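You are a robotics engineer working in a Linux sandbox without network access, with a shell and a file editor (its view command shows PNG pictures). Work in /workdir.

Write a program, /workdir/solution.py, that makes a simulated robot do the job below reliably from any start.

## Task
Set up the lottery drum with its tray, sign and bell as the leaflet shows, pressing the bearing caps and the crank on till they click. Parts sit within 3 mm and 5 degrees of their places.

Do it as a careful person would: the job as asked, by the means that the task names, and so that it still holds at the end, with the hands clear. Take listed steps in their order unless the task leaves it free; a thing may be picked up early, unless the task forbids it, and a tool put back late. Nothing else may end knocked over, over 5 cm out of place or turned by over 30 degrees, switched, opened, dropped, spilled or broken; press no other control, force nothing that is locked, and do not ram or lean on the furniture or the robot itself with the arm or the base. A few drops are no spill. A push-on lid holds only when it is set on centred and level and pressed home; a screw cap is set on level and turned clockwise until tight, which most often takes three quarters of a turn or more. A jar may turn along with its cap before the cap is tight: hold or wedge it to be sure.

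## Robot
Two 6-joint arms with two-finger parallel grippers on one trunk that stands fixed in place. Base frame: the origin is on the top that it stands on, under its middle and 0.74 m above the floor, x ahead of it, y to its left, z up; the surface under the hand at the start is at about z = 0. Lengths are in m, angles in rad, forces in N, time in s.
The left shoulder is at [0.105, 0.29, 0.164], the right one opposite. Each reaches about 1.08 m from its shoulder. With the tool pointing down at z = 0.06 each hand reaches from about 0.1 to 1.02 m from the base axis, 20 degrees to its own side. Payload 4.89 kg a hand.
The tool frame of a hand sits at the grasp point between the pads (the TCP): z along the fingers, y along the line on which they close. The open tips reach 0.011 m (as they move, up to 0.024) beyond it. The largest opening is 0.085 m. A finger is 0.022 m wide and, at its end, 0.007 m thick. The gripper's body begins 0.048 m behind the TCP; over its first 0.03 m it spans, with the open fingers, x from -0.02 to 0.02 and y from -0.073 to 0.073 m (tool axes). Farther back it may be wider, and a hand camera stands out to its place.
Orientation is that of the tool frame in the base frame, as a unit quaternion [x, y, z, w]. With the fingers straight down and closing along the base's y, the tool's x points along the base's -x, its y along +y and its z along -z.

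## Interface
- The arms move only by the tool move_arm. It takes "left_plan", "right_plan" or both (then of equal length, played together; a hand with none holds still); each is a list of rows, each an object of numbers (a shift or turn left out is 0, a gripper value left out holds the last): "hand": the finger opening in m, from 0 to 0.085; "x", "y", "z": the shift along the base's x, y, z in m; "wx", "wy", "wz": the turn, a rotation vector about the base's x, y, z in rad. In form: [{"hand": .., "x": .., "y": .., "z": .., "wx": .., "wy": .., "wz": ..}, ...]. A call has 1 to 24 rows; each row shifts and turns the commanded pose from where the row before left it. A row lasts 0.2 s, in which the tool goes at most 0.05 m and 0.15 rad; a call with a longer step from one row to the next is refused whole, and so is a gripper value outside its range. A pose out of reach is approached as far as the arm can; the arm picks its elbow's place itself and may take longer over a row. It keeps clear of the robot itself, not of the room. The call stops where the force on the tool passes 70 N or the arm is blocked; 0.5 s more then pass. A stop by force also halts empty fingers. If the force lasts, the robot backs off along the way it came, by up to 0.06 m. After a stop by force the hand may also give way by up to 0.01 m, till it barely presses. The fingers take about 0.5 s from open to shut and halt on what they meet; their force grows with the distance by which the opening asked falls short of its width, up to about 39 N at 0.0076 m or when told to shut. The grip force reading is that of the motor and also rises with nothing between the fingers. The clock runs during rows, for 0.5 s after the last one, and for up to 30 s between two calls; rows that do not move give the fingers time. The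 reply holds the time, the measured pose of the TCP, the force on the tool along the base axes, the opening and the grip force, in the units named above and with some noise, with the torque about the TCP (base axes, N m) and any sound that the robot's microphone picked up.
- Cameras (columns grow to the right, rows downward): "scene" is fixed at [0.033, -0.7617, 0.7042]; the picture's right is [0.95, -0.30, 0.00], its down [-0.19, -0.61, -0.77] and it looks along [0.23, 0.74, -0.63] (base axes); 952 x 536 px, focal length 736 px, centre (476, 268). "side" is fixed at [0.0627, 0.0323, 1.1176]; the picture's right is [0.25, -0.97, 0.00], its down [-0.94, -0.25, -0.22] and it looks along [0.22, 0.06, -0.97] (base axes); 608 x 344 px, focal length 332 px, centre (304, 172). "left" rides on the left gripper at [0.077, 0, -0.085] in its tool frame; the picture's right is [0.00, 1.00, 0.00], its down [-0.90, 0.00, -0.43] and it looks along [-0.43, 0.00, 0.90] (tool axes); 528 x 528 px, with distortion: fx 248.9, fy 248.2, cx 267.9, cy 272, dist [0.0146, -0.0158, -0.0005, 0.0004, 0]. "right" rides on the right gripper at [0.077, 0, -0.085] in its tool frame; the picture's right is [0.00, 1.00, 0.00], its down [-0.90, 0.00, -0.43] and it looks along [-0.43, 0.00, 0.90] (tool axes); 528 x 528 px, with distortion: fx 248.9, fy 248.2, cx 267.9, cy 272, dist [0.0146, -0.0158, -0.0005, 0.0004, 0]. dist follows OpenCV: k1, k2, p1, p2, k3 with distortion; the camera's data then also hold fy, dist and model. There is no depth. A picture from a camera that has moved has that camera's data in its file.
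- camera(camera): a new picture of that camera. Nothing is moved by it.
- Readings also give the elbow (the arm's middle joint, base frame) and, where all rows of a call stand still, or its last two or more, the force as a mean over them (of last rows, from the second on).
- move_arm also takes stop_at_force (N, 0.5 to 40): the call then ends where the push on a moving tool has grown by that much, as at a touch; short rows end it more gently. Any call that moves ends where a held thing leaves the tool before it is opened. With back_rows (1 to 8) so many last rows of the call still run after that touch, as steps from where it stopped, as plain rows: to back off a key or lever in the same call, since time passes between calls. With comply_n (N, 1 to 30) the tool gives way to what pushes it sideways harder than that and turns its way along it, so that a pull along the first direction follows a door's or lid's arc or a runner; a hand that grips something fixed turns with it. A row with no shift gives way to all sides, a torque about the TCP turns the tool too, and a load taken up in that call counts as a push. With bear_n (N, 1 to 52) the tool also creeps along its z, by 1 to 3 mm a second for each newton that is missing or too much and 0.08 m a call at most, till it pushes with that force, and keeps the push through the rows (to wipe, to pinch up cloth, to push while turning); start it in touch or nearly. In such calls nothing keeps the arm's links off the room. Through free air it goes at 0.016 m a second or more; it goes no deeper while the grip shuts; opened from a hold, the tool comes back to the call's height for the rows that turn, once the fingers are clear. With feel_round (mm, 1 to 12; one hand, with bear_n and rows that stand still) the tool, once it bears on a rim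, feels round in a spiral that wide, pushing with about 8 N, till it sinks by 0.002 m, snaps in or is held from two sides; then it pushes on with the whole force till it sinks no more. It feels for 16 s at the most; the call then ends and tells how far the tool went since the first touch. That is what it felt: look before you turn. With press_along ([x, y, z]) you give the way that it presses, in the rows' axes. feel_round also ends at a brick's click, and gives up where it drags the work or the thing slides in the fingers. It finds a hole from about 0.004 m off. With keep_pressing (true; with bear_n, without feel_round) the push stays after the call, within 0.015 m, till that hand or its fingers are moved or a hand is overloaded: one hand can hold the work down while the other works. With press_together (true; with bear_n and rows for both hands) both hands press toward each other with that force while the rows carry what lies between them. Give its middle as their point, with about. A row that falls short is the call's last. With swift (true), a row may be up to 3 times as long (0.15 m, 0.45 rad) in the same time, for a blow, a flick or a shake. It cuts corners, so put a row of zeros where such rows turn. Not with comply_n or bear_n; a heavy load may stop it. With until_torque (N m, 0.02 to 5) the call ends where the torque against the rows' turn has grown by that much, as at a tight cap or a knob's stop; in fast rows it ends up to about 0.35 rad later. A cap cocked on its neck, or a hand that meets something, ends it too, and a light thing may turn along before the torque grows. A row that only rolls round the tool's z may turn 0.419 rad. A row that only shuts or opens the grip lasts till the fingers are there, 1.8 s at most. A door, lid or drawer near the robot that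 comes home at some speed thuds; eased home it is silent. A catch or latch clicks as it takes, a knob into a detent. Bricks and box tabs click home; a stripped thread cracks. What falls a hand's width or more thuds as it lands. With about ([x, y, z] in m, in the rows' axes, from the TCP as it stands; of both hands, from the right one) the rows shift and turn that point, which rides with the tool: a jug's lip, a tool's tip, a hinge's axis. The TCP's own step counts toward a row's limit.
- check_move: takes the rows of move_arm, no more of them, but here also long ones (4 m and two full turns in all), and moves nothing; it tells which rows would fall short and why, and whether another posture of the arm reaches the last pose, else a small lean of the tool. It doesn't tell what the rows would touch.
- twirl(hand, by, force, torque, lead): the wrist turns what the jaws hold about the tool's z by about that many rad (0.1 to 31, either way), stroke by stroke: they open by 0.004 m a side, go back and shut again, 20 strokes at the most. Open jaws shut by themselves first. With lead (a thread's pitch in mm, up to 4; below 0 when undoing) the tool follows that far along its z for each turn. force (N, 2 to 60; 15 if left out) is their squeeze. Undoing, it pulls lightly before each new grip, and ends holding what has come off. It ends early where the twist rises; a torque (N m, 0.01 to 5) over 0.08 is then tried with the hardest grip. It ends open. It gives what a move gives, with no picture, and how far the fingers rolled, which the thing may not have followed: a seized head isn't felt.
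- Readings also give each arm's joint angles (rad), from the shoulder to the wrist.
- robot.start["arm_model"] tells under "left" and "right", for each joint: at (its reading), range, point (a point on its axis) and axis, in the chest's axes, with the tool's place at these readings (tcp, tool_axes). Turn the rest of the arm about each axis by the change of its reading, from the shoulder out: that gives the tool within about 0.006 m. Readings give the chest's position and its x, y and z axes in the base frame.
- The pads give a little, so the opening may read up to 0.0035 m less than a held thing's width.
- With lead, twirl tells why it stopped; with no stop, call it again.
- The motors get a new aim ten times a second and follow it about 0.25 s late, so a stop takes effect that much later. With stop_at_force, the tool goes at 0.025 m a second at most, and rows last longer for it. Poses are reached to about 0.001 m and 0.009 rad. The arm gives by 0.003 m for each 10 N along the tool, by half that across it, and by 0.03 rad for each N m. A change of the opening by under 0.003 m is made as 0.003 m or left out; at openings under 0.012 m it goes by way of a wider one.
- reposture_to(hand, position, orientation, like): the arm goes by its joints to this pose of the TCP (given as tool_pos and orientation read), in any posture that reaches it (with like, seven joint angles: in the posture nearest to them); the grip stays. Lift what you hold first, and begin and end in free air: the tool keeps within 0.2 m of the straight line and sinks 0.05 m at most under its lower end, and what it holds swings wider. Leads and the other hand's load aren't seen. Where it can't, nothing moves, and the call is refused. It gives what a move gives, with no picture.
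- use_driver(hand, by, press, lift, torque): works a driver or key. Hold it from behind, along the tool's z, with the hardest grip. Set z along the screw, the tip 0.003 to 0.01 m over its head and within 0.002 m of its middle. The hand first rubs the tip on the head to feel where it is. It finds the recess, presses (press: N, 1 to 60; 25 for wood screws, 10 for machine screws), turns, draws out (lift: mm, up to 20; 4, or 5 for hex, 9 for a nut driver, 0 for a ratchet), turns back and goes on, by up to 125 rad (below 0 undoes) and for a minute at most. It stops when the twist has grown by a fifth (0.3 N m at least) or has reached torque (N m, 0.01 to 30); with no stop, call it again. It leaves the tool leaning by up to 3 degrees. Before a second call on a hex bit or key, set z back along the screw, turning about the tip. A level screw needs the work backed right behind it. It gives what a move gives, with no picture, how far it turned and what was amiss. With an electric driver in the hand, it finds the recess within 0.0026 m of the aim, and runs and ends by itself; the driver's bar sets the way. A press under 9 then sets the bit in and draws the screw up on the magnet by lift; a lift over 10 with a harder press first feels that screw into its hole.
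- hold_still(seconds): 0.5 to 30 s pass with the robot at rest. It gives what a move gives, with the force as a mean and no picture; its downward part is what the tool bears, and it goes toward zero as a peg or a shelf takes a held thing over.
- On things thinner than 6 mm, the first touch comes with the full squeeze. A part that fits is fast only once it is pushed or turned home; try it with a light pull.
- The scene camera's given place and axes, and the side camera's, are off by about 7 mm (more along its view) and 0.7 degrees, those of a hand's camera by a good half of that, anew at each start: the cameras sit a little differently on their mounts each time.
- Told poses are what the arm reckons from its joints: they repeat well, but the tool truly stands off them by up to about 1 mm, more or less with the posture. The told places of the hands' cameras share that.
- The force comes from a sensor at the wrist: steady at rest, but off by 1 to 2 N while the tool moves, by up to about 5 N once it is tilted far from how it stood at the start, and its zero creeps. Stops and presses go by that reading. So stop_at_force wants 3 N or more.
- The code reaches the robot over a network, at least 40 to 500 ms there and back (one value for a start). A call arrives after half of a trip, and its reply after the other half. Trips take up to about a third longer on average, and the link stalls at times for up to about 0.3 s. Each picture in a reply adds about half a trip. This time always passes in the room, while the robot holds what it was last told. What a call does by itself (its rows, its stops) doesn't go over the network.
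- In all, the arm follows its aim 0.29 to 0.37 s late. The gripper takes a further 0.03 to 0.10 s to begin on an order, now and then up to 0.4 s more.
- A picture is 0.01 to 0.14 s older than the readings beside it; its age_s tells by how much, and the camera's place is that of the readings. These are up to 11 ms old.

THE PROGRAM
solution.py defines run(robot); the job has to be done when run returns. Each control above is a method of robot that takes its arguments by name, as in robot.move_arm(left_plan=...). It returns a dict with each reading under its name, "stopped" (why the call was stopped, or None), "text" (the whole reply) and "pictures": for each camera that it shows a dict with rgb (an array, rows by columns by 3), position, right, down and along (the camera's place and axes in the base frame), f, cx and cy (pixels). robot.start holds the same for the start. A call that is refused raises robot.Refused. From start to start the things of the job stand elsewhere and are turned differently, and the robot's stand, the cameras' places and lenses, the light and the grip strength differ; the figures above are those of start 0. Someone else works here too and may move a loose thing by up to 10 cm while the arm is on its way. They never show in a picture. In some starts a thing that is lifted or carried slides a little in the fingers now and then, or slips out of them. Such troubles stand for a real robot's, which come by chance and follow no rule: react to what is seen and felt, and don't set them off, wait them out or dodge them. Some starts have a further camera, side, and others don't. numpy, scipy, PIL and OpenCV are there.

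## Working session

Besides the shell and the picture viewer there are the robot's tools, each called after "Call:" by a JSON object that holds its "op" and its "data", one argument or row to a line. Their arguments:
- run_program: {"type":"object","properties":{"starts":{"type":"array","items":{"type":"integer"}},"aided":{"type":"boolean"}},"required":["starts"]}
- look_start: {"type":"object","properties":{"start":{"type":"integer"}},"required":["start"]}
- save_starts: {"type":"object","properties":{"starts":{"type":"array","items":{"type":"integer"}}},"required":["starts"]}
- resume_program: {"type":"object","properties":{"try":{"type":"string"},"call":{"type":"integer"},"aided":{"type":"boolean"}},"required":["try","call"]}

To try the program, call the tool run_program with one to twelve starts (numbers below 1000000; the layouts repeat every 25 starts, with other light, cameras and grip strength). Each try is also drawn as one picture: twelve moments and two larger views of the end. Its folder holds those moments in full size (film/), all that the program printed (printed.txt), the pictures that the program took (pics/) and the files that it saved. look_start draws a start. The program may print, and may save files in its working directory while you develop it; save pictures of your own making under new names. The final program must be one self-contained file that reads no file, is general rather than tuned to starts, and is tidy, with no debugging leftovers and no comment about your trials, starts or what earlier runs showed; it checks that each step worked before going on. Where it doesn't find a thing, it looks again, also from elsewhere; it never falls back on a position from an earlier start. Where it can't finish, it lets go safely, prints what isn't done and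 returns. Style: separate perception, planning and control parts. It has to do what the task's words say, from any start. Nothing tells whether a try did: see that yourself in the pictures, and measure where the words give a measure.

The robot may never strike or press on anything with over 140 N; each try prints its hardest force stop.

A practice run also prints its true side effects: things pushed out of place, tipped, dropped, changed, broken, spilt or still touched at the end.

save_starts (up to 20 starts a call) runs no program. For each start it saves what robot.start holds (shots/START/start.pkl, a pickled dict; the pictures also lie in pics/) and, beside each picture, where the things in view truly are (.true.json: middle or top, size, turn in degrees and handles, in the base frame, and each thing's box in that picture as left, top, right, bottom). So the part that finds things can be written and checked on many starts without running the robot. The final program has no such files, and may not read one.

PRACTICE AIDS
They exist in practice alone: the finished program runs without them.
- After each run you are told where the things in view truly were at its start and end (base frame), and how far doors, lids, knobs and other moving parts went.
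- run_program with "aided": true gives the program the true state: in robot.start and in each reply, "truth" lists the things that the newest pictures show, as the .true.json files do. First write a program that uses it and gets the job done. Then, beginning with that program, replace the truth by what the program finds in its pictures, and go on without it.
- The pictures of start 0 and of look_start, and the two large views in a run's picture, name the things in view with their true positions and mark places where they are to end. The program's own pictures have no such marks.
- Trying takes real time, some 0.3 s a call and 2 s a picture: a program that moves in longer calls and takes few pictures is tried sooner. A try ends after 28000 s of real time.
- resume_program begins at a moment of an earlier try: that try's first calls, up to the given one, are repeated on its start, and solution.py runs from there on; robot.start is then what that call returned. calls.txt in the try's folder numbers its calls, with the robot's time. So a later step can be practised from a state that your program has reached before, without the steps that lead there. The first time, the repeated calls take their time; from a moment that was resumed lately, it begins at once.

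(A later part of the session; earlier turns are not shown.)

```bash
cd /workdir && cat src/f_control.py src/g_lookout.py
```

```text
# =============================================================================
# Control
# =============================================================================

ROW_KEYS = ("x", "y", "z", "wx", "wy", "wz")
MOST_ROWS, LONGEST_ROW, WIDEST_TURN = 24, 0.045, 0.14
GIVE = 0.15 * MM  # for each newton across the tool; along it the arm gives twice as much


class Trouble(Exception):
    """A step has not gone as it should."""


class Arms:
    """Moves the arms and keeps their readings and the poses that they were last told."""

    def __init__(self, robot):
        self.robot = robot
        self.reading = robot.start
        self.aim = {hand: self.pose(hand) for hand in HANDS}
        self.clicks = 0

    def pose(self, hand):
        rotation = Rotation.from_quat(self.reading[hand + "_orientation"]).as_matrix()
        return frame(rotation, self.reading[hand + "_tool_pos"])

    def joints(self, hand):
        exact = joints_for(hand, self.pose(hand))
        told = np.delete(self.reading[hand + "_joint angles"], 2)
        return exact if exact is not None and np.abs(exact - told).max() < 0.05 else told

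    def force(self, hand):
        return np.array(self.reading[hand + "_wrist_force"])

    def opening(self, hand):
        return float(np.clip(self.reading[hand + "_width"], 0, WIDEST))

    def picture(self, hand):
        return self.robot.camera(camera=hand)["pictures"][hand]

    def _rows(self, hand, poses):
        steps = [np.r_[b[:3, 3] - a[:3, 3], rotation_between(a, b)] for a, b in zip([self.aim[hand]] + poses, poses)]
        return [dict(zip(ROW_KEYS, map(float, step))) for step in steps]

    def short_of(self, hand, poses):
        """The first pose on a way that the robot says it would not get to, or None."""
        picked = [poses[k] for k in np.unique(np.linspace(0, len(poses) - 1, MOST_ROWS).astype(int))]
        try:
            answer = self.robot.check_move(**{hand + "_plan": self._rows(hand, picked)})
        except self.robot.Refused:
            return None
        row = re.search(r"row (\d+)", answer.get(hand + " hand would fall short", ""))
        return picked[int(row.group(1)) - 1] if row else None

    def play(self, plans, opening=None, **options):
        """Takes each hand through its list of poses, a row for each.  Tells why it stopped early, if it did."""
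        rows = {hand: self._rows(hand, poses) for hand, poses in plans.items()}
        for hand in rows:
            if opening is not None:
                rows[hand][0]["hand"] = float(opening)
        for start in range(0, max(map(len, rows.values())), MOST_ROWS):
            call = {hand + "_plan": rows[hand][start:start + MOST_ROWS] for hand in rows}
            self.reading = self.robot.move_arm(**call, **options)
            self.clicks += bool(re.search("snap|click", str(self.reading.get("heard"))))
            if self.reading["stopped"]:
                self.aim.update({hand: self.pose(hand) for hand in plans})
                return self.reading["stopped"]
        self.aim.update({hand: poses[-1] for hand, poses in plans.items()})
        return None

    def follow(self, hand, poses, rooms, opening=None):
        """Goes along a planned way, the slower the less room there is."""
        picked, last = [], self.aim[hand]
        for index, pose in enumerate(poses):
            if index + 1 < len(poses):
                distance, angle = gap(last, poses[index + 1])
                share = np.clip(rooms[max(0, index - 2):index + 5].min() / FAR, 0.3, 1.0)
                if distance < share * LONGEST_ROW and angle < share * WIDEST_TURN:
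                    continue
            picked += _rows_to(last, pose, LONGEST_ROW)
            last = pose
        self._arrive(hand, self.play({hand: picked}, opening))

    def straight(self, hand, target, step=0.02, opening=None):
        """Goes straight to a pose through free air."""
        self._arrive(hand, self.play({hand: _rows_to(self.aim[hand], target, step)}, opening))

    def _arrive(self, hand, stopped):
        distance, angle = gap(self.aim[hand], self.pose(hand))
        if distance > 1.5 * MM or angle > 0.7 * DEG:
            self.aim[hand] = self.pose(hand)
        if stopped or distance > 6 * MM or angle > 3 * DEG:
            raise Trouble(f"the {hand} hand did not get there ({stopped or 'it fell short'})")

    def feel(self, hand, target, force, step=0.004):
        """Goes straight toward a pose until it is pushed back with a force.  Tells whether it was."""
        return bool(self.play({hand: _rows_to(self.aim[hand], target, step)}, stop_at_force=force))

    def set_fingers(self, hand, opening):
        self.play({hand: [self.aim[hand]] * 2}, opening)

    def rest(self, hand):
        self.play({hand: [self.aim[hand]] * 2})

    def settle(self, hand, target, point=(0, 0, 0)):
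        """Nudges the hand until a point that it carries reads where a pose of the tool would have it."""
        for _ in range(3):
            pose = self.pose(hand)
            if np.linalg.norm(place(target, point) - place(pose, point)) < 0.3 * MM and gap(target, pose)[1] < 0.3 * DEG:
                return
            self.play({hand: [target @ inverse(pose) @ self.aim[hand]] * 2})

    def nudge(self, ways, rows=1):
        """Shifts hands from wherever the robot is holding them, also against a push."""
        self.play({hand: [shift(*way * (row + 1) / rows) @ self.aim[hand] for row in range(rows)] for hand, way in ways.items()})
        self.aim.update({hand: self.pose(hand) for hand in ways})

    def bear(self, hand, way, force, rows=5, **options):
        """Pushes along a way with a force."""
        self.play({hand: [self.aim[hand]] * rows}, bear_n=force, press_along=list(map(float, way)), **options)
        self.aim[hand] = self.pose(hand)

    def unload(self, zeros):
        """Lets hands give way until their forces read about as they did in free air."""
        for _ in range(4):
            pushes = {hand: self.force(hand) - zero for hand, zero in zeros.items()}
            if max(map(np.linalg.norm, pushes.values())) < 3:
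                return
            alongs = {hand: self.pose(hand)[:3, 2] for hand in zeros}
            self.nudge({hand: GIVE * (push + alongs[hand] * (push @ alongs[hand])) for hand, push in pushes.items()}, 2)


def _rows_to(start, end, step):
    distance, angle = gap(start, end)
    count = max(1, int(np.ceil(max(distance / step, angle / min(WIDEST_TURN, 5 * step)))))
    way, spin = end[:3, 3] - start[:3, 3], rotation_between(start, end)
    return [shift(*way * share) @ turn(spin * share, start[:3, 3]) @ start for share in np.arange(1, count + 1) / count]


# A held part: its pose in the tool's frame, how the hand's camera saw it there, and where it is meant to go.
Load = namedtuple("Load", "shape pose name grasp seen target")
CRUISE = 0.21  # hands and loads travel above all parts


class Pilot:
    """Takes the hands and their loads from place to place on planned ways, and takes their pictures."""

    def __init__(self, arms, scene):
        self.arms, self.scene = arms, scene
        self.loads = dict.fromkeys(HANDS)
        self.mounts = {hand: np.eye(4) for hand in HANDS}
        self.shunned = {hand: [] for hand in HANDS}

    def obstacles(self, *left_out):
        fixed = [(NEXT_PLACE, self.scene.poses["leaflet"])] if "leaflet" in self.scene.poses else []
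        return self.scene.bodies(*left_out) + fixed + [(MAST, SAME)]

    def space(self, hand, *left_out, alone=False):
        other = OTHER[hand]
        arm = (None, WIDEST, None) if alone else (self.arms.joints(other), self.arms.opening(other), self.loads[other])
        return Space(hand, self.scene.walls, self.obstacles(*left_out), *arm, self.shunned[hand])

    def spaces(self, *left_out):
        return {hand: self.space(hand, *left_out, alone=True) for hand in HANDS}

    def view(self, hand, picture=None):
        bodies = [(MAST, SAME)] + [(gripper(self.arms.opening(h)), self.arms.pose(h)) for h in HANDS] + self.carried(hand)
        balls = np.vstack([forward(h, self.arms.joints(h))[1][0] for h in HANDS]), np.tile(BALL_RADII, 2)
        return View(picture or self.arms.picture(hand), self.mounts[hand], bodies, balls)

    def carried(self, *left_out):
        return [(load.shape, self.arms.pose(hand) @ load.pose) for hand, load in self.loads.items() if load and hand not in left_out]

    def cruise(self, hand):
        """The height of the tool at which what hangs under it passes over everything."""
        load = self.loads[hand]
        if "leaflet" not in self.scene.poses:
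            return 0.42
        return CRUISE + (place(load.pose, load.shape.corners)[:, 2].max() if load else 0.02)

    def go_over(self, hand, goal, opening=None):
        """Takes a hand to a pose or to joint angles; where these are low, only as far as the top of the way down."""
        joints = goal if np.ndim(goal) == 1 else joints_for(hand, goal)
        width = max(self.arms.opening(hand), opening or 0)
        for _ in range(4 if joints is not None else 0):
            route = plan_route(self.space(hand), self.arms.joints(hand), joints, width, self.loads[hand], self.cruise(hand))
            if route is None:
                break
            poses, rooms = route
            barred = self.arms.short_of(hand, poses)
            if barred is None:
                aside = np.linalg.norm(poses[:, :2, 3] - poses[-1, :2, 3], axis=1) > 0.1 * MM
                sinking = np.append(np.diff(poses[:, 2, 3]) < 0, True) & ~aside & (poses[:, 2, 3] < self.cruise(hand) + 5 * MM)
                top = min(np.flatnonzero(~sinking).max(initial=-1) + 2, len(poses))
                return self.arms.follow(hand, poses[:top], rooms[:top], opening)
            self.shun(hand, barred)
        raise Trouble(f"there is no free way for the {hand} hand")

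    def come_down(self, hand, goal):
        """Lowers a hand to a pose under it, ready to stop at a touch."""
        if gap(self.arms.aim[hand], goal)[0] < MM:
            return
        start = self.arms.aim[hand]
        if self.space(hand).room_along(between(start, goal), self.arms.opening(hand), self.loads[hand]) < -MM:
            raise Trouble(f"the way down is not free for the {hand} hand")
        if self.arms.feel(hand, goal, 8, 0.005):
            self.arms.straight(hand, start, 0.01)
            raise Trouble(f"the {hand} hand was stopped on its way down")

    def go(self, hand, goal, opening=None):
        self.go_over(hand, goal, opening)
        if np.ndim(goal) == 2:
            self.come_down(hand, goal)

    def shun(self, hand, pose):
        joints = joints_for(hand, pose)
        if joints is not None:
            self.shunned[hand].append(joints)

    def make_way(self, hand, *tools):
        """Parks the other arm where it leaves this hand room at and over some poses."""
        other, arms = OTHER[hand], self.arms
        now, options = arms.joints(other), parks(self.space(other))
        options = list(options[np.argsort(np.abs(options - now).max(axis=1))])
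        if arms.pose(other)[2, 3] > 0.4:
            options.insert(0, now)
        park, _ = plan_park(hand, options, np.vstack([*work_of(hand, *tools), arms.joints(hand)]), WIDEST)
        if park is not None and park is not now:
            self.go(other, park)

    def go_to_best(self, hands, poses, costs, opening=None, margin=0.6 * TRAVEL_MARGIN):
        """Takes one of some hands to the best of some poses that it can get to.  Gives that hand and pose."""
        options = [(cost + 0.3 * (self.arms.pose(hand)[2, 3] > 0.4), hand, pose) for hand in hands
                   for cost, pose in rank_poses(self.space(hand, alone=True), poses, costs, self.arms.joints(hand),
                                                max(self.arms.opening(hand), opening or 0), self.loads[hand], margin)]
        for _, hand, pose in sorted(options, key=first)[:4]:
            try:
                self.make_way(hand, pose)
                self.go(hand, pose, opening)
                return hand, pose
            except Trouble:
                continue
        raise Trouble("no hand can get there")

# Likeness from which a thing counts as found without a closer look, as confirmed, and as worth a closer look.
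SURE, CONFIRMED, LIKELY = 0.62, 0.5, 0.36
WIDE_LOOK, NEAR_LOOK = 0.36, 0.17
# Seen from the leaflet: the part of the table on which the kit lies, and the spots at which to look for it.
KIT_AREA = Area(shift(-0.29, 0.035), (0.33, 0.5))
SPOTS = ((-0.26, -0.22), (-0.26, 0.28), (-0.48, 0.14), (-0.12, 0.33), (-0.42, 0.42), (-0.48, -0.18), (-0.3, 0.03), (-0.1, -0.3))


class Lookout:
    """Finds the things with the hands' cameras and keeps the scene up to date."""

    def __init__(self, pilot):
        self.pilot, self.arms, self.scene = pilot, pilot.arms, pilot.scene

    def around(self, *left_out):
        return self.scene.bodies(*left_out) + self.pilot.carried()

    def kit_area(self):
        return KIT_AREA._replace(middle=self.scene.poses["leaflet"] @ KIT_AREA.middle)

    def spots(self):
        return [place(self.scene.poses["leaflet"], (x, y, 0.02)) for x, y in SPOTS]

    def look_at(self, point, height, left_out=(), earlier=(), hands=HANDS):
        """A new view of a point from a height, from another side than some earlier views."""
        bodies = self.scene.bodies(*left_out) + [(MAST, SAME), (ARM_FEET, SAME)]
        hands = [hand for hand in hands if not self.pilot.loads[hand]]
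        hand, _ = self.pilot.go_to_best(hands, *looks_at(point, height, bodies, [view.eye for view in earlier]), WIDEST)
        return self.pilot.view(hand)

    def survey(self):
        """Finds the leaflet, the walls and all things of the kit, and calibrates the cameras on the base."""
        arms, pilot, scene = self.arms, self.pilot, self.scene
        views = [pilot.view(hand, arms.robot.start["pictures"].get(hand)) for hand in HANDS]
        arms.nudge({hand: (0.45 - arms.aim[hand][2, 3]) * Z for hand in HANDS}, 8)
        views += [pilot.view(hand) for hand in HANDS]
        views += self._find_leaflet()
        scene.walls = walls_around(scene.poses["leaflet"], views)
        views += [self.look_at(spot, WIDE_LOOK) for spot in self.spots()[:2]]
        self.find("base", views, CONFIRMED)
        for hand in sorted(HANDS, key=lambda hand: arms.pose(hand)[2, 3]):
            views += self._calibrate(hand)
        for name in ("rack", "drum", "tray", "bell", "crank", "cap 1", "cap 2"):
            self.find(name, views, SURE + 0.1 * name.startswith("cap"))

    def _find_leaflet(self):
        views = []
        for y, tilt in ((-0.14, 20), (-0.02, 20), (-0.25, 30), (0.08, 30)):
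            poses = [shift(x, y + aside, 0.42) @ turn(-tilt * DEG * Y) @ DOWN for x in (0.36, 0.33) for aside in (0, -0.05, -0.1)]
            free = rank_poses(self.pilot.space("right"), poses, 0.1 * np.arange(6), self.arms.joints("right"), WIDEST)
            if free:
                self.pilot.go("right", min(free, key=first)[1])
                views.append(self.pilot.view("right"))
                score, pose = search_leaflet(views)
                if score > 0.45:
                    self.scene.add("leaflet", pose)
                    return views
        raise Trouble("the leaflet is not to be seen")

    def _calibrate(self, hand):
        """Corrects where a hand's camera sits, from three views of the base that differ by a roll of the wrist."""
        base, views = self.scene.poses["base"], []
        poses = [shift(*base[:2, 3] + (x, y), 0.27) @ DOWN for x in (-0.04, 0, 0.04, 0.08, 0.12) for y in (-0.04, 0, 0.04)]
        self.pilot.go_to_best([hand], poses, [5 * np.linalg.norm(pose[:2, 3] - base[:2, 3]) for pose in poses])
        posture = self.arms.joints(hand)
        for roll in (-1.9, 0.0, 1.9) if posture[5] < 0 else (1.9, 0.0, -1.9):
            with contextlib.suppress(Trouble):
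                self.pilot.go(hand, np.r_[posture[:5], roll])
            views.append(self.pilot.view(hand))
        others = self.around("base")
        self.scene.move("base", fit(BASE, base, views, others, reaches=(10, 6, 3, 2.5), calibrate=True))
        return views

    def _sought(self, name):
        """The shape to look for under a name, and the things that may hide it."""
        scene = self.scene
        shape = scene.whole(name) if name in scene.poses else FULL_RACK if name == "rack" else kind_of(name).shape
        return shape, self.around(*scene.group(name)) + [(MAST, SAME), (ARM_FEET, SAME)]

    def _search(self, name, views, area):
        """Likely poses of a thing, with all that sits on it, in an area.  One that has been lost may lie any way up."""
        (shape, others), kind, lost = self._sought(name), kind_of(name), name in self.scene.poses
        turns = np.arange(0, 360 / len(kind.twins) if shape is kind.shape else 360, 15) * DEG
        floor = self.scene.floor if lost and name != "base" else lambda points: 0 * points[..., 0]
        found = search(shape, kind.rests if lost else kind.rests[:1], turns, views, area, others, floor)
        return sorted(found, key=lambda entry: entry[0] + 0.06 * (entry[1][2, :3] @ kind.rests[0][2, :3] > 0.9), reverse=True)

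    def _closer(self, name, pose):
        """Looks at a likely pose from two sides.  Gives the best pose around there, its likeness and the views."""
        shape, others = self._sought(name)
        point, views = place(pose, shape.centre), []
        for _ in range(2):
            views.append(self.look_at(point, NEAR_LOOK + 0.1 * (shape.radius > 0.08), self.scene.group(name), views))
        found = self._search(name, views, Area(shift(*point[:2]), (0.03 + shape.radius,) * 2))
        return *max(found + [polish(shape, pose, views, others)], key=first), views

    def find(self, name, views=None, sure=SURE):
        """Looks for a thing, first where it was last and then all over the table, until the pictures confirm it."""
        scene, views, checked = self.scene, [] if views is None else views, []
        spots, centre = self.spots()[2 if views else 0:], kind_of(name).shape.centre
        if name in scene.poses:
            last = place(scene.poses[name], centre) * (1, 1, 0) + 0.02 * Z
            spots = [last, last] + sorted(spots, key=lambda spot: np.linalg.norm(spot - last))
        for spot in [None] * bool(views) + spots:
            with contextlib.suppress(Trouble):
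                if spot is not None:
                    views.append(self.look_at(spot, 0.28, scene.group(name), views[-2:]))
                area = self.kit_area() if spot is None else Area(shift(*spot[:2]), (0.2, 0.2))
                for score, pose in self._search(name, views, area)[:6]:
                    point = place(pose, centre)
                    if score < LIKELY or any(np.linalg.norm(point - other) < 0.025 for other in checked):
                        continue
                    if score < sure:
                        checked.append(point)
                        score, pose, close = self._closer(name, pose)
                        views += close
                    if score > CONFIRMED:
                        return self._enter(name, pose)
        raise Trouble(f"the {name} is not to be found")

    def _enter(self, name, pose):
        scene = self.scene
        if name in scene.poses:
            scene.move(name, pose)
        elif name == "rack":
            for part, seat in RACK_PLACES.items():
                scene.add(part, pose @ seat, "rack")
        scene.add(name, pose)
        scene.doubtful.discard(name)

    def clear_doubts(self):
        """Finds again what was not where it had been."""
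        scene = self.scene
        for name in [name for name in ("base", "rack", *STEPS) if name in scene.doubtful]:
            if scene.holders[name]:
                self.find("rack" if scene.holders[name] == "rack" else "base")
                if self.shows(name, self.views_of(name, 2)) > LIKELY:
                    scene.doubtful.discard(name)
                    continue
            self.find(name, sure=1.0)

    def views_of(self, name, count):
        shape, pose, views = kind_of(name).shape, self.scene.poses[name], []
        top = place(pose, shape.corners)[:, 2].max()
        for _ in range(count):
            views.append(self.look_at(place(pose, shape.centre), max(top + 0.08, NEAR_LOOK), self.scene.group(name), views))
        return views

    def shows(self, name, views):
        """How well some views show a thing at the place where it is taken to be."""
        shape, others = kind_of(name).shape, self.around(name)
        return likeness(shape, fit(shape, self.scene.poses[name], views, others, SEATED, reaches=(4, 2.5)), views, others)[0]

    def measure(self, name, views):
        """Takes a thing's exact pose from close views."""
        shape, others = kind_of(name).shape, self.around(name)
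        pose = fit(shape, self.scene.poses[name], views, others)
        if likeness(shape, pose, views, others)[0] < LIKELY:
            self.scene.doubtful.add(name)
            raise Trouble(f"the {name} is not where it was")
        self.scene.move(name, pose)

    def review(self, view):
        """Checks the loose things in a view, and follows up those that have been moved."""
        scene, moved = self.scene, []
        for name in [name for name, holder in scene.holders.items() if holder is None and name != "leaflet"]:
            shape, pose, others = kind_of(name).shape, scene.poses[name], self.around(name)
            if likeness(shape, pose, [view], others)[1] < 0.3 or self.shows(name, [view]) > LIKELY:
                continue
            for score, found in self._search(name, [view], Area(shift(*pose[:2, 3]), (0.13, 0.13)))[:1]:
                if score > CONFIRMED + 0.1 and np.linalg.norm(place(found, shape.centre) - place(pose, shape.centre)) > 4 * MM:
                    scene.move(name, found)
                    moved.append(name)
        if moved:
            raise Trouble(f"the {' and the '.join(moved)} had been moved")

    def drum_roll(self, span):
        """Looks how far the mounted drum is turned from where the leaflet shows it."""
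        scene = self.scene
        views, others = self.views_of("drum", 2), self.around(*scene.group("drum"))
        self.measure("base", views)
        others = self.around(*scene.group("drum"))
        score, pose = search_roll(scene.whole("drum"), scene.seat("drum") @ turn(scene.roll_of("drum") * X), views, others, span)
        if score < LIKELY:
            raise Trouble("the drum is not to be seen on its posts")
        scene.move("drum", pose)
        return scene.roll_of("drum")
```

```bash
cd /workdir && cat src/h_fitter.py src/i_job.py
```

```text
STAND_OFF = 0.06
HARDEST_PRESS = 52.0


def in_pads(tool, pose, grasp):
    """A part's pose in the tool's frame once the pads have centred and squared it."""
    error = inverse(pose @ grasp.tool) @ tool
    slide = np.r_[error[:3, 3], Rotation.from_matrix(error[:3, :3]).as_rotvec()] * (1, 0, 1, 0, 1, 0)
    return inverse(grasp.tool @ twist(slide))


class Fitter:
    """The skills of the job: to pick, to set down, to seat, to press and to turn.  Each checks its outcome."""

    def __init__(self, lookout):
        self.lookout, self.pilot, self.arms, self.scene = lookout, lookout.pilot, lookout.arms, lookout.scene

    def _approach(self, hand, goal, opening=None):
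        """Brings a hand down to a pose after a look from above.  Gives that view and one from the pose."""
        self.pilot.go_over(hand, goal, opening)
        views = [self.pilot.view(hand)]
        self.lookout.review(views[0])
        self.pilot.come_down(hand, goal)
        return views + [self.pilot.view(hand)]

    def _leave(self, hand, opening):
        self.arms.set_fingers(hand, opening)
        self.arms.straight(hand, backed_off(self.arms.aim[hand], STAND_OFF), 0.01)

    def pick(self, name, carry):
        arms, scene, hand, grasp = self.arms, self.scene, carry.hand, carry.grasp
        shape = kind_of(name).shape
        self.pilot.make_way(hand, scene.poses[name] @ grasp.tool)
        views = self._approach(hand, backed_off(scene.poses[name] @ grasp.tool, STAND_OFF), carry.opening)
        self.lookout.measure(name, views[1:])
        tool = scene.poses[name] @ grasp.tool
        try:
            if arms.feel(hand, backed_off(tool, 0.75 * STAND_OFF), 6, 0.005) or arms.feel(hand, tool, 6, 0.005):
                raise Trouble("the fingers met something on the way to it")
            arms.settle(hand, tool)
            held = in_pads(arms.pose(hand), scene.poses[name], grasp)
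            if fit_in_hand(shape, arms.pose(hand), inverse(arms.pose(hand)) @ scene.poses[name], self.pilot.view(hand))[0] < 0.3:
                raise Trouble("it is not between the fingers")
            arms.set_fingers(hand, 0)
            if abs(arms.opening(hand) - grasp.width) > 4.5 * MM:
                raise Trouble("the fingers did not shut on it")
        except Trouble:
            scene.doubtful.add(name)
            self._leave(hand, carry.opening)
            raise
        seen = fit_in_hand(shape, arms.pose(hand), held, self.pilot.view(hand))
        self.pilot.loads[hand] = Load(shape, held, name, grasp, seen, carry.target)
        scene.remove(name)
        if arms.feel(hand, shift(z=0.035) @ arms.aim[hand], 15, 0.005):
            raise Trouble("it did not lift freely")

    def note_drops(self):
        """Gives up the loads that are no longer between the fingers."""
        for hand, load in self.pilot.loads.items():
            if load:
                self.arms.rest(hand)
                if self.arms.opening(hand) < 0.4 * load.grasp.width:
                    print(f"The {load.name} slipped out of the {hand} hand.")
                    self.pilot.loads[hand] = None
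                    self.scene.add(load.name, shift(*self.arms.pose(hand)[:2, 3]) @ kind_of(load.name).rests[0])
                    self.scene.doubtful.add(load.name)

    def _track(self, hand, view):
        """Follows up how far the held part has slid in the fingers."""
        load, tool = self.pilot.loads[hand], self.arms.pose(hand)
        if self.arms.opening(hand) < 0.4 * load.grasp.width:
            raise Trouble("it is no longer in the hand")
        before, then = load.seen
        score, now = fit_in_hand(load.shape, tool, then, view)
        if score < 0.85 * before:
            starts = [shift(*-sunk * tool[2, :3] * (1, 0, 1)) @ turn(angle * Y) @ then
                      for sunk in np.arange(0, 16, 5) * MM for angle in np.arange(-16, 17, 8) * DEG]
            score, now = max((fit_in_hand(load.shape, tool, start, view) for start in starts), key=first)
        if score > likeness(load.shape, tool @ then, [view], held=True)[0] + 0.12:
            self.pilot.loads[hand] = load._replace(pose=now @ inverse(then) @ load.pose, seen=(score, now))

    def _let_go(self, hand, pose, holder=None):
        load = self.pilot.loads[hand]
        self.pilot.loads[hand] = None
        self.scene.add(load.name, pose, holder)
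        self._leave(hand, release_opening(load.grasp))

    def set_down(self, hand, stop):
        """Sets the held part down on the table."""
        arms, loads = self.arms, self.pilot.loads
        self.pilot.make_way(hand, stop @ inverse(loads[hand].pose))
        self._track(hand, self._approach(hand, shift(z=0.025) @ stop @ inverse(loads[hand].pose))[1])
        tool = stop @ inverse(loads[hand].pose)
        if not arms.feel(hand, shift(z=0.012) @ tool, 4) and not arms.feel(hand, shift(z=-0.012) @ tool, 4, 1.5 * MM):
            raise Trouble("it did not come to rest on the table")
        self._let_go(hand, stop)

    def _tool_for(self, hand, relative, out=0.0):
        """The tool's pose with the held part at a pose on the base, or so far out of it."""
        load = self.pilot.loads[hand]
        return self.scene.poses["base"] @ shift(*out * STEPS[load.name].side) @ relative @ inverse(load.pose)

    def _slide_in(self, hand, relative):
        """Slides the held part into its seat, feeling round for it if need be.  Gives the free force reading."""
        arms, load = self.arms, self.pilot.loads[hand]
        entry, side = STEPS[load.name].entry, self.scene.poses["base"][:3, :3] @ STEPS[load.name].side
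        before = self._tool_for(hand, relative, entry + 5 * MM)
        start, point = arms.aim[hand], load.pose[:3, 3]

        def short():
            return (place(arms.pose(hand), point) - place(self._tool_for(hand, relative), point)) @ side

        if arms.feel(hand, before, 5, 0.005):
            arms.straight(hand, start, 0.01)
            raise Trouble("it met something on the way to its seat")
        arms.settle(hand, before, point)
        zero, near_enough = arms.force(hand), min(0.4 * entry, 4 * MM)
        beyond = shift(*-(entry + 0.012) * side) @ arms.aim[hand]
        arms.feel(hand, beyond, 4.5, 1.5 * MM)
        if short() > near_enough:
            arms.feel(hand, beyond, 8, MM)
        if short() > near_enough:
            arms.bear(hand, -side, 10, 2, feel_round=4)
            arms.unload({hand: zero})
        if not -6 * MM < short() < near_enough:
            arms.feel(hand, shift(*(entry + 0.015 - short()) * side) @ arms.aim[hand], 20)
            raise Trouble("it did not go into its seat")
        return zero

    def seat(self, hand, target):
        """Lowers the held part into its place on the base and lets go."""
        name, relative = self.pilot.loads[hand].name, inverse(self.scene.poses["base"]) @ target
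        hover = self._tool_for(hand, relative, 0.11 if name == "drum" else STEPS[name].entry + 0.025)
        self.pilot.make_way(hand, self._tool_for(hand, relative))
        views = self._approach(hand, hover)
        self._track(hand, views[1])
        self.lookout.measure("base", views)
        self._slide_in(hand, relative)
        self._let_go(hand, self.scene.poses["base"] @ relative, "base")

    def press_cap(self, name):
        """Presses a seated cap down with the shut fingertips, harder and harder, until it clicks."""
        arms, clicks, lift = self.arms, self.arms.clicks, 0.025
        poses, costs = cap_presses(self.scene.seat(name), np.sign(STEPS[name].seat[0, 3]))
        hand, over = self.pilot.go_to_best(HANDS, [shift(z=lift) @ pose for pose in poses], costs, 0.0, 2 * MM)
        touched = arms.feel(hand, shift(z=-lift - 6 * MM) @ over, 5, 2 * MM)
        seated = touched and arms.pose(hand)[2, 3] < over[2, 3] - lift + 4 * MM
        for force in np.linspace(16, HARDEST_PRESS, 5) if seated else []:
            if arms.clicks == clicks:
                arms.bear(hand, -Z, force)
        arms.nudge({hand: 0.05 * Z}, 5)
        if arms.clicks == clicks:
            self.scene.doubtful.add(name)
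            raise Trouble("it did not click" if seated else "it does not sit on its post")

    def press_crank(self, hand, target, backing):
        """Presses the held crank onto the axle until it clicks, while the other hand backs the axle's far end."""
        arms, scene, helper, clicks = self.arms, self.scene, OTHER[hand], self.arms.clicks
        relative, behind = inverse(scene.poses["base"]) @ target, inverse(scene.poses["base"]) @ backing
        self.pilot.make_way(helper, backing)
        views = self._approach(helper, scene.poses["base"] @ shift(-BACKING_GAP) @ behind, 0.0)
        views += self._approach(hand, self._tool_for(hand, relative, STEPS["crank"].entry + 0.008))
        self._track(hand, views[-1])
        self.lookout.measure("base", views)
        side = scene.poses["base"][:3, 0]
        try:
            if not arms.feel(helper, scene.poses["base"] @ behind, 4, 2 * MM):
                arms.settle(helper, scene.poses["base"] @ behind)
            zeros = {helper: arms.force(helper), hand: self._slide_in(hand, relative)}
            for _ in range(25):
                if arms.clicks > clicks or (arms.force(hand) - zeros[hand]) @ side > HARDEST_PRESS:
                    break
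                arms.nudge({hand: -MM * side, helper: MM * side})
            arms.unload(zeros)
            if arms.clicks == clicks:
                arms.feel(hand, shift(*0.025 * side) @ arms.aim[hand], 20)
                raise Trouble("it did not click")
        finally:
            arms.nudge({helper: -BACKING_GAP * side}, 2)
        self._let_go(hand, scene.poses["base"] @ relative, "drum")

    def turn_drum(self, goal, span):
        """Turns the mounted drum by its faces to an angle, from within a span of where it was.  Tells whether it could."""
        arms, scene, opening = self.arms, self.scene, DRUM_GRIP.width * MM + RELEASE_GAP
        for _ in range(5):
            missing = wrap(goal - self.lookout.drum_roll(span))
            if abs(missing) < 2 * DEG:
                return True
            stroke = plan_stroke(self.pilot.spaces(*scene.group("drum")), scene.seat("drum"), missing)
            if stroke is None:
                break
            hand, span = stroke.hand, 45 * DEG if "crank" in scene.group("drum") else 20 * DEG
            self.pilot.make_way(hand, *stroke.poses[::6])
            self._approach(hand, backed_off(stroke.poses[0], 0.05), opening)
            if not arms.feel(hand, stroke.poses[0], 5, 0.005):
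                arms.settle(hand, stroke.poses[0])
                arms.set_fingers(hand, 0)
                start = arms.pose(hand)
                arms.play({hand: stroke.poses[1:]}, stop_at_force=20)
                scene.move("drum", arms.pose(hand) @ inverse(start) @ scene.poses["drum"])
            self._leave(hand, opening)
        return False

# =============================================================================
# The job
# =============================================================================

ATTEMPTS = 8
CRANK_ROLLS = np.array([90, -90, 70, -70, 110, -110]) * DEG


class Job:
    """Goes through the leaflet's steps in order, and tries a step anew when it has gone wrong."""

    def __init__(self, robot):
        self.arms, self.scene = Arms(robot), Scene()
        self.pilot = Pilot(self.arms, self.scene)
        self.lookout = Lookout(self.pilot)
        self.fitter = Fitter(self.lookout)
        self.clicked = set()

    def seated(self, name):
        return self.scene.holders.get(name) in ("base", "drum") and name not in self.scene.doubtful

    def done(self, name):
        return self.seated(name) and (name in self.clicked or not name.startswith("cap"))

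    def holder(self, name):
        return next((hand for hand, load in self.pilot.loads.items() if load and load.name == name), None)

    def stops(self, name):
        area = self.lookout.kit_area()._replace(reach=(0.2, 0.36))
        return free_stops(kind_of(name), grid_of(area, 0.02).reshape(-1, 3), self.pilot.obstacles(name) + [(ARM_FEET, SAME)])

    def put_aside(self, hand):
        load = self.pilot.loads[hand]
        stop = next(filter(lambda stop: stop is not None, (plan_put(self.pilot.space(hand, alone=True), load, stops)
                                                           for stops in self.stops(load.name))), None)
        if stop is None:
            raise Trouble(f"there is no place to set the {load.name} down")
        self.fitter.set_down(hand, stop)

    def fetch(self, name, targets, leads_on):
        """Gets a part into a hand that can take it to one of the targets.  Gives that hand and target."""
        kind = kind_of(name)
        for _ in range(4):
            hand = self.holder(name)
            if hand:
                target = plan_put(self.pilot.space(hand, alone=True), self.pilot.loads[hand], targets, leads_on)
                if target is not None:
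                    return hand, target
                self.put_aside(hand)
            spaces, pose = self.pilot.spaces(name), self.scene.poses[name]
            carry = plan_carry(spaces, kind, pose, targets, leads_on)
            relay = None if carry else plan_relay(spaces, kind, pose, targets, self.stops(name), leads_on)
            if not (carry or relay):
                self.scene.doubtful.add(name)
                break
            self.fitter.pick(name, carry or relay)
            if relay:
                self.fitter.set_down(relay.hand, relay.target)
        raise Trouble("no hand can take it to its place")

    def fit_part(self, name):
        clicks, hand = self.arms.clicks, HANDS[0]
        if not self.seated(name):
            targets = [self.scene.seat(name) @ twin for twin in kind_of(name).twins]
            hand, target = self.fetch(name, targets, lambda hand, target, tool: True)
            self.fitter.seat(hand, target)
        if name.startswith("cap"):
            if self.arms.clicks == clicks:
                self.fitter.press_cap(name)
            self.clicked.add(name)
        elif (self.lookout.shows(name, [self.pilot.view(hand)]) < CONFIRMED
              and self.lookout.shows(name, self.lookout.views_of(name, 2)) < LIKELY):
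            self.scene.doubtful.add(name)
            raise Trouble("it is not to be seen in its place")

    def fit_crank(self):
        """The crank goes on with its arm about level, so the drum is first turned to match."""
        scene = self.scene

        def targets(rolls):
            return [scene.seat("crank") @ turn(roll * X) for roll in rolls]

        def backing(hand, target, tool):
            base, spaces = scene.poses["base"], self.pilot.spaces("crank")
            return plan_backing(spaces[hand], backings(spaces[OTHER[hand]], base), base, tool, 0.033)

        def backed(*way):
            return backing(*way) is not None

        rolls = CRANK_ROLLS
        if not self.holder("crank"):
            spaces = self.pilot.spaces("crank")
            stops = itertools.chain([scene.poses["crank"]], *self.stops("crank"))
            carry = next(filter(None, (plan_carry(spaces, KINDS["crank"], stop, targets(rolls), backed) for stop in stops)), None)
            if carry is None:
                raise Trouble("the hands cannot get at both ends of the axle")
            self.fitter.turn_drum(rotation_between(SAME, inverse(scene.seat("crank")) @ carry.target)[0], 20 * DEG)
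        if np.abs(rolls - scene.roll_of("drum")).min() < 4 * DEG:
            rolls = [scene.roll_of("drum")]
        hand, target = self.fetch("crank", targets(rolls), backed)
        self.fitter.press_crank(hand, target, backing(hand, target, target @ inverse(self.pilot.loads[hand].pose)))
        scene.move("drum", scene.seat("drum") @ turn(0.5 * scene.roll_of("crank") * X) @ turn((scene.roll_of("drum") - scene.roll_of("crank")) * X))

    def persist(self, title, action):
        """Tries an action until it works."""
        for _ in range(ATTEMPTS):
            try:
                self.fitter.note_drops()
                self.lookout.clear_doubts()
                return action()
            except Trouble as trouble:
                print(f"{title}: {trouble}.")
        raise Trouble(f"gave up on the {title}")

    def assemble(self):
        self.lookout.survey()
        for name in [name for name in STEPS if not self.done(name)]:
            if name == "crank":
                self.persist(name, self.fit_crank)
                with contextlib.suppress(Trouble):
                    self.persist("drum's turn", lambda: self.fitter.turn_drum(0.0, 50 * DEG))
            else:
                self.persist(name, functools.partial(self.fit_part, name))

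    def withdraw(self):
        """Sets down what is still held and takes both hands clear."""
        self.fitter.note_drops()
        for hand in HANDS:
            with contextlib.suppress(Trouble):
                if self.pilot.loads[hand]:
                    self.put_aside(hand)
        for hand in sorted(HANDS, key=lambda hand: self.arms.pose(hand)[2, 3]):
            with contextlib.suppress(Trouble):
                self.pilot.make_way(OTHER[hand])


def run(robot):
    job = Job(robot)
    try:
        job.assemble()
    except Trouble as trouble:
        print(f"Stopped: {trouble}.")
    job.withdraw()
    missing = [name for name in STEPS if not job.done(name)]
    print(f"Not done: {', '.join(missing)}." if missing else "The lottery drum is set up.")
```

```bash
cd /workdir && cat exp/trace.py tmp/rdev.py; ls runs; ls runs/018_start4 runs/018_start4/* | head -60
```

```text
import pickle,time,traceback,os
np.set_printoptions(precision=2,suppress=True,linewidth=200)
NAMES={'lottery drum base':'base','drum post':'post','prize sign':'sign','post rack':'rack','ball tray':'tray','bearing cap':'cap','hand bell':'bell','lottery drum':'drum','drum crank':'crank','lottery drum leaflet':'leaflet'}
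KNOWN={'text','pictures','truth','clock','chest position','chest axes'}|{h+'_'+k for h in HANDS for k in('tool_pos','orientation','wrist_force','moment','width','gripper_force','joint angles','elbow')}
def six(D): return np.r_[D[:3,3]*1000,Rotation.from_matrix(D[:3,:3]).as_rotvec()/DEG].round(1)
def brief(r):
    return ' | '.join((a+': '+str(b))[:260] for a,b in r.items() if a not in KNOWN and b and 'joints allow' not in a and 'mean force' not in a and not a.startswith('stopped in')).replace("the force on the tool changed by as much as was asked; the commanded pose now lies on the row's line, as far along as the tool got",'force')
class G: n=0; clock=0; last=[]; job=None; depth=0; pics=0; t0=time.process_time()
def say(*a): print('%4d %4.0fs'%(G.n,G.clock)+' '*G.depth,*a)
class Spy:
    def __init__(s,robot): s.r=robot; s.start=robot.start; s.Refused=robot.Refused
    def __getattr__(s,k):
        f=getattr(s.r,k)
        def g(**kw):
            G.n+=1; r=f(**kw); G.clock=r.get('clock',G.clock)
            if k=='camera':
                G.pics+=1; G.last=[t for t in r.get('truth') or [] if isinstance(t,dict) and 'centre' in t]
            if k=='move_arm' and (r['stopped'] or r.get('heard') or 'bear_n' in kw):
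                say('  >',{a:b for a,b in kw.items() if 'plan' not in a and a!='press_along'},brief(r),*[np.array(r[h+'_wrist_force']) for h in HANDS if h+'_plan' in kw])
            return r
        return g
def truth(*kinds):
    sc=G.job.scene; B=inverse(sc.poses['base'])
    for t in G.last:
        if NAMES.get(t['name']) in kinds: say('  truth',NAMES[t['name']],(place(B,t['centre'])*1000).round(1),'yaw',round(wrap(t['yaw']*DEG-heading(sc.poses['base']))/DEG,1),'tilt',t['tilt'],t['foot_top_z'])
def arg(a):
    if isinstance(a,str): return a
    if isinstance(a,Carry): return '%s w%.0f/%.0f slant %.0f cost %.2f'%(a.hand,a.grasp.width*1e3,a.opening*1e3,slant(a.target@a.grasp.tool)/DEG,a.cost)
    if isinstance(a,np.ndarray): return str((a[:3,3] if a.ndim==2 else a).round(3))+(' %.0fdeg'%(heading(a)/DEG) if a.ndim==2 else '')
    if isinstance(a,(float,np.floating)): return '%.3f'%a
    return ''
def wrap_method(cls,name,before=True,after=None):
    f=getattr(cls,name)
    def g(s,*a,**k):
        if before: say(name,*filter(None,map(arg,a)))
        G.depth+=1
        try: r=f(s,*a,**k)
        except Trouble as e:
            say('! %s: %s'%(name,e)); raise
        finally: G.depth-=1
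        if after: after(s,r,*a)
        return r
    setattr(cls,name,g)
def wrap_func(name,after):
    f=globals()[name]
    def g(*a,**k):
        t=time.process_time(); r=f(*a,**k); after(r,time.process_time()-t,*a); return r
    globals()[name]=g
_measure=Lookout.measure
def measure(s,name,views):
    old=s.scene.poses[name]; shape=kind_of(name).shape
    try: _measure(s,name,views)
    finally:
        say('  measured',name,six(inverse(old)@s.scene.poses[name]),np.round(likeness(shape,s.scene.poses[name],views,s.around(name)),2))
        if name=='base': truth('base')
Lookout.measure=measure
wrap_method(Lookout,'find'); wrap_method(Lookout,'_closer',True,lambda s,r,*a: say('  closer %.2f'%r[0],arg(r[1])))
LOG={}
_view=Pilot.view
def view(s,hand,picture=None):
    v=_view(s,hand,picture); v.n=G.n
    LOG[G.n,hand]=dict(hand=hand,read={k:x for k,x in s.arms.reading.items() if k not in('pictures','truth','arm_model')},mount=s.mounts[hand].copy(),poses=dict(s.scene.poses),holders=dict(s.scene.holders),loads={h:l and (l.name,l.pose,l.seen) for h,l in s.loads.items()},truth=G.last)
    return v
Pilot.view=view
wrap_method(Lookout,'_search',False,lambda s,r,name,views,area: say('  search',name,len(views),*['%.2f%s'%(a,arg(b)) for a,b in r[:4]]))
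wrap_method(Lookout,'look_at',False,lambda s,r,p,*a: say('  looked at',p.round(2),'from',r.eye.round(2)))
wrap_method(Lookout,'_calibrate',False,lambda s,r,h: say('  mount',h,six(s.pilot.mounts[h])))
_shows=Lookout.shows
def shows(s,name,views):
    r=_shows(s,name,views)
    if r<0.55 or s.scene.holders[name]: say('  shows',name,round(r,2),round(likeness(kind_of(name).shape,s.scene.poses[name],views,s.around(name))[1],2))
    if s.scene.holders[name]: truth(name.split()[0])
    return r
Lookout.shows=shows
wrap_method(Lookout,'drum_roll',False,lambda s,r,*a:(say('  drum roll',round(r/DEG,1)),truth('drum','crank')))
for m in 'pick set_down seat press_cap press_crank turn_drum'.split(): wrap_method(Fitter,m)
wrap_method(Pilot,'go_over',False); wrap_method(Pilot,'shun'); wrap_method(Pilot,'go_to_best',False)
_track=Fitter._track
def track(s,hand,view):
    old=s.pilot.loads[hand]; T=s.arms.pose(hand)
    _track(s,hand,view); new=s.pilot.loads[hand]; sc,now=_fih(old.shape,T,old.seen[1],view)
    px=np.abs(view.project(place(T@now,old.shape.probes))-view.project(place(T@old.seen[1],old.shape.probes))).mean()
    say('  in hand %.2f/%.2f'%(sc,old.seen[0]),'bias',six(old.seen[1]@inverse(old.pose)),'diff',six(now@inverse(old.seen[1])),'px %.2f'%px,'taken',six(new.pose@inverse(old.pose)),'w %.1f'%(s.arms.opening(hand)*1e3))
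    for t in G.last:
        c=place(T@new.pose,new.shape.centre)
        if NAMES.get(t['name'])==new.name.split()[0] and np.linalg.norm(c-t['centre'])<0.03: say('  truth-model in tool',((np.array(t['centre'])-c)@T[:3,:3]*1000).round(1),'tilt',t['tilt'])
Fitter._track=track
_fih=fit_in_hand
def _in(r,t,*a):
    if sys._getframe(2).f_code.co_name=='pick': say('  between fingers %.2f'%r[0],six(r[1]@inverse(a[2])))
import sys
wrap_func('fit_in_hand',_in)
def _slid(s,r,hand,rel):
    l=s.pilot.loads[hand]; say('  in seat',six(inverse(s.scene.poses['base']@rel)@s.arms.pose(hand)@l.pose),'force',s.arms.force(hand)-r)
wrap_method(Fitter,'_slide_in',False,_slid)
_bear=Arms.bear
def bear(s,hand,*a,**k):
    l=G.job.pilot.loads[hand]
    if l: say('  stuck at',six(inverse(G.job.scene.seat(l.name))@s.pose(hand)@l.pose)[:3])
    return _bear(s,hand,*a,**k)
Arms.bear=bear
wrap_func('plan_carry',lambda r,t,*a: (r is None or t>3) and say('  plan_carry',r and arg(r),'%.1fs'%t))
wrap_func('plan_relay',lambda r,t,*a: say('  plan_relay',r and arg(r),'%.1fs'%t))
wrap_func('plan_stroke',lambda r,t,*a: say('  stroke',r and (r.hand,round(r.angle/DEG)),'%.1fs'%t))
wrap_func('search_roll',lambda r,t,*a: say('  roll score %.2f %.1fs'%(r[0],t)))
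def save(tag):
    j=G.job; sc=j.scene
    say('== checkpoint',tag,'cpu %.0f'%(time.process_time()-G.t0),'pics',G.pics)
    pickle.dump(dict(n=G.n,scene=vars(sc),mounts=j.pilot.mounts,aim=j.arms.aim,clicked=j.clicked,loads={h:l and (l.pose,l.name,tuple(l.grasp),l.seen,l.target) for h,l in j.pilot.loads.items()}),open('%04d.pkl'%G.n,'wb'))
_persist=Job.persist
def persist(s,title,action):
    save('before '+title); return _persist(s,title,action)
Job.persist=persist
_init=Job.__init__
RESUME=None
def init(s,robot):
    _init(s,robot); G.job=s
    if RESUME:
        D=pickle.load(open(RESUME,'rb')); G.n=D['n']; vars(s.scene).update(D['scene']); s.pilot.mounts,s.arms.aim,s.clicked=D['mounts'],D['aim'],D['clicked']
        s.pilot.loads={h:l and Load(kind_of(l[1]).shape,l[0],l[1],Grasp(*l[2]),*l[3:]) for h,l in D['loads'].items()}
        s.lookout.survey=lambda:None
Job.__init__=init
_run=run
def run(robot):
    try: _run(Spy(robot))
    except Exception: print(traceback.format_exc())
    pickle.dump(LOG,open('views.pkl','wb'))
    say('END cpu %.0f'%(time.process_time()-G.t0),'pics',G.pics)
exec(open('/workdir/tmp/pdev.py').read())
for f in 'e_planning f_control g_lookout h_fitter i_job'.split(): exec(compile(open(f'/workdir/src/{f}.py').read(),f,'exec'))
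import os
def rundir(r,s=None): return glob.glob('/workdir/runs/%03d_start%s'%(r,'*' if s is None else s))[0]
class Run:
    def __init__(s,r,st=None):
        s.d=rundir(r,st); s.L=pickle.load(open(s.d+'/views.pkl','rb')); s.files={}
        for h in HANDS:
            fs=sorted(glob.glob(s.d+'/pics/*_%s.json'%h),key=lambda f:int(os.path.basename(f).split('_')[0])); ks=[k for k in s.L if k[1]==h]
            if len(fs)!=len(ks): fs=fs[-len(ks):]
            s.files.update(zip(ks,fs))
    def key(s,n): return next(k for k in s.L if k[0]==n)
    def view(s,n,mount=None):
        k=s.key(n) if not isinstance(n,tuple) else n; l=s.L[k]; f=s.files[k]; j=json.load(open(f)); j['rgb']=cv2.imread(f[:-5]+'.png')[...,::-1].copy()
        v=mkview(dict(read=l['read'],hand=k[1],pic=j,tag=k),{k[1]:l['mount'] if mount is None else mount}); v.l=l
        v.scene=Scene(); v.scene.poses=dict(l['poses']); v.scene.holders=dict(l['holders'])
        return v
def six(D): return np.r_[D[:3,3]*1000,Rotation.from_matrix(D[:3,:3]).as_rotvec()/DEG].round(1)
002_start1
003_start0
004_start0
005_start0
006_start25
006_start26
006_start27
006_start28
006_start29
006_start30
006_start31
006_start32
006_start33
006_start34
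006_start35
006_start36
007_start0
008_start0
009_start0
010_start0
011_start0
012_start0
013_start0
014_start0
015_start0
016_start0
017_start0
018_start0
018_start1
018_start3
018_start4
runs/018_start4/0037.pkl
runs/018_start4/0067.pkl
runs/018_start4/0102.pkl
runs/018_start4/0160.pkl
runs/018_start4/0186.pkl
runs/018_start4/0225.pkl
runs/018_start4/0284.pkl
runs/018_start4/0405.pkl
runs/018_start4/0435.pkl
runs/018_start4/0466.pkl
runs/018_start4/calls.txt
runs/018_start4/film.png
runs/018_start4/printed.txt
runs/018_start4/solution.py
runs/018_start4/views.pkl

runs/018_start4:
0037.pkl
0067.pkl
0102.pkl
0160.pkl
0186.pkl
0225.pkl
0284.pkl
0405.pkl
0435.pkl
0466.pkl
calls.txt
film
film.png
pics
printed.txt
solution.py
views.pkl

runs/018_start4/film:
00_0s.png
01_36s.png
02_65s.png
03_129s.png
04_187s.png
05_274s.png
06_341s.png
07_470s.png
08_651s.png
09_848s.png
10_943s.png
11_1061s.png

runs/018_start4/pics:
000_left.json
000_left.png
000_right.json
000_right.png
000_scene.json
000_scene.png
000_side.json
000_side.png
002_left.json
002_left.png
```

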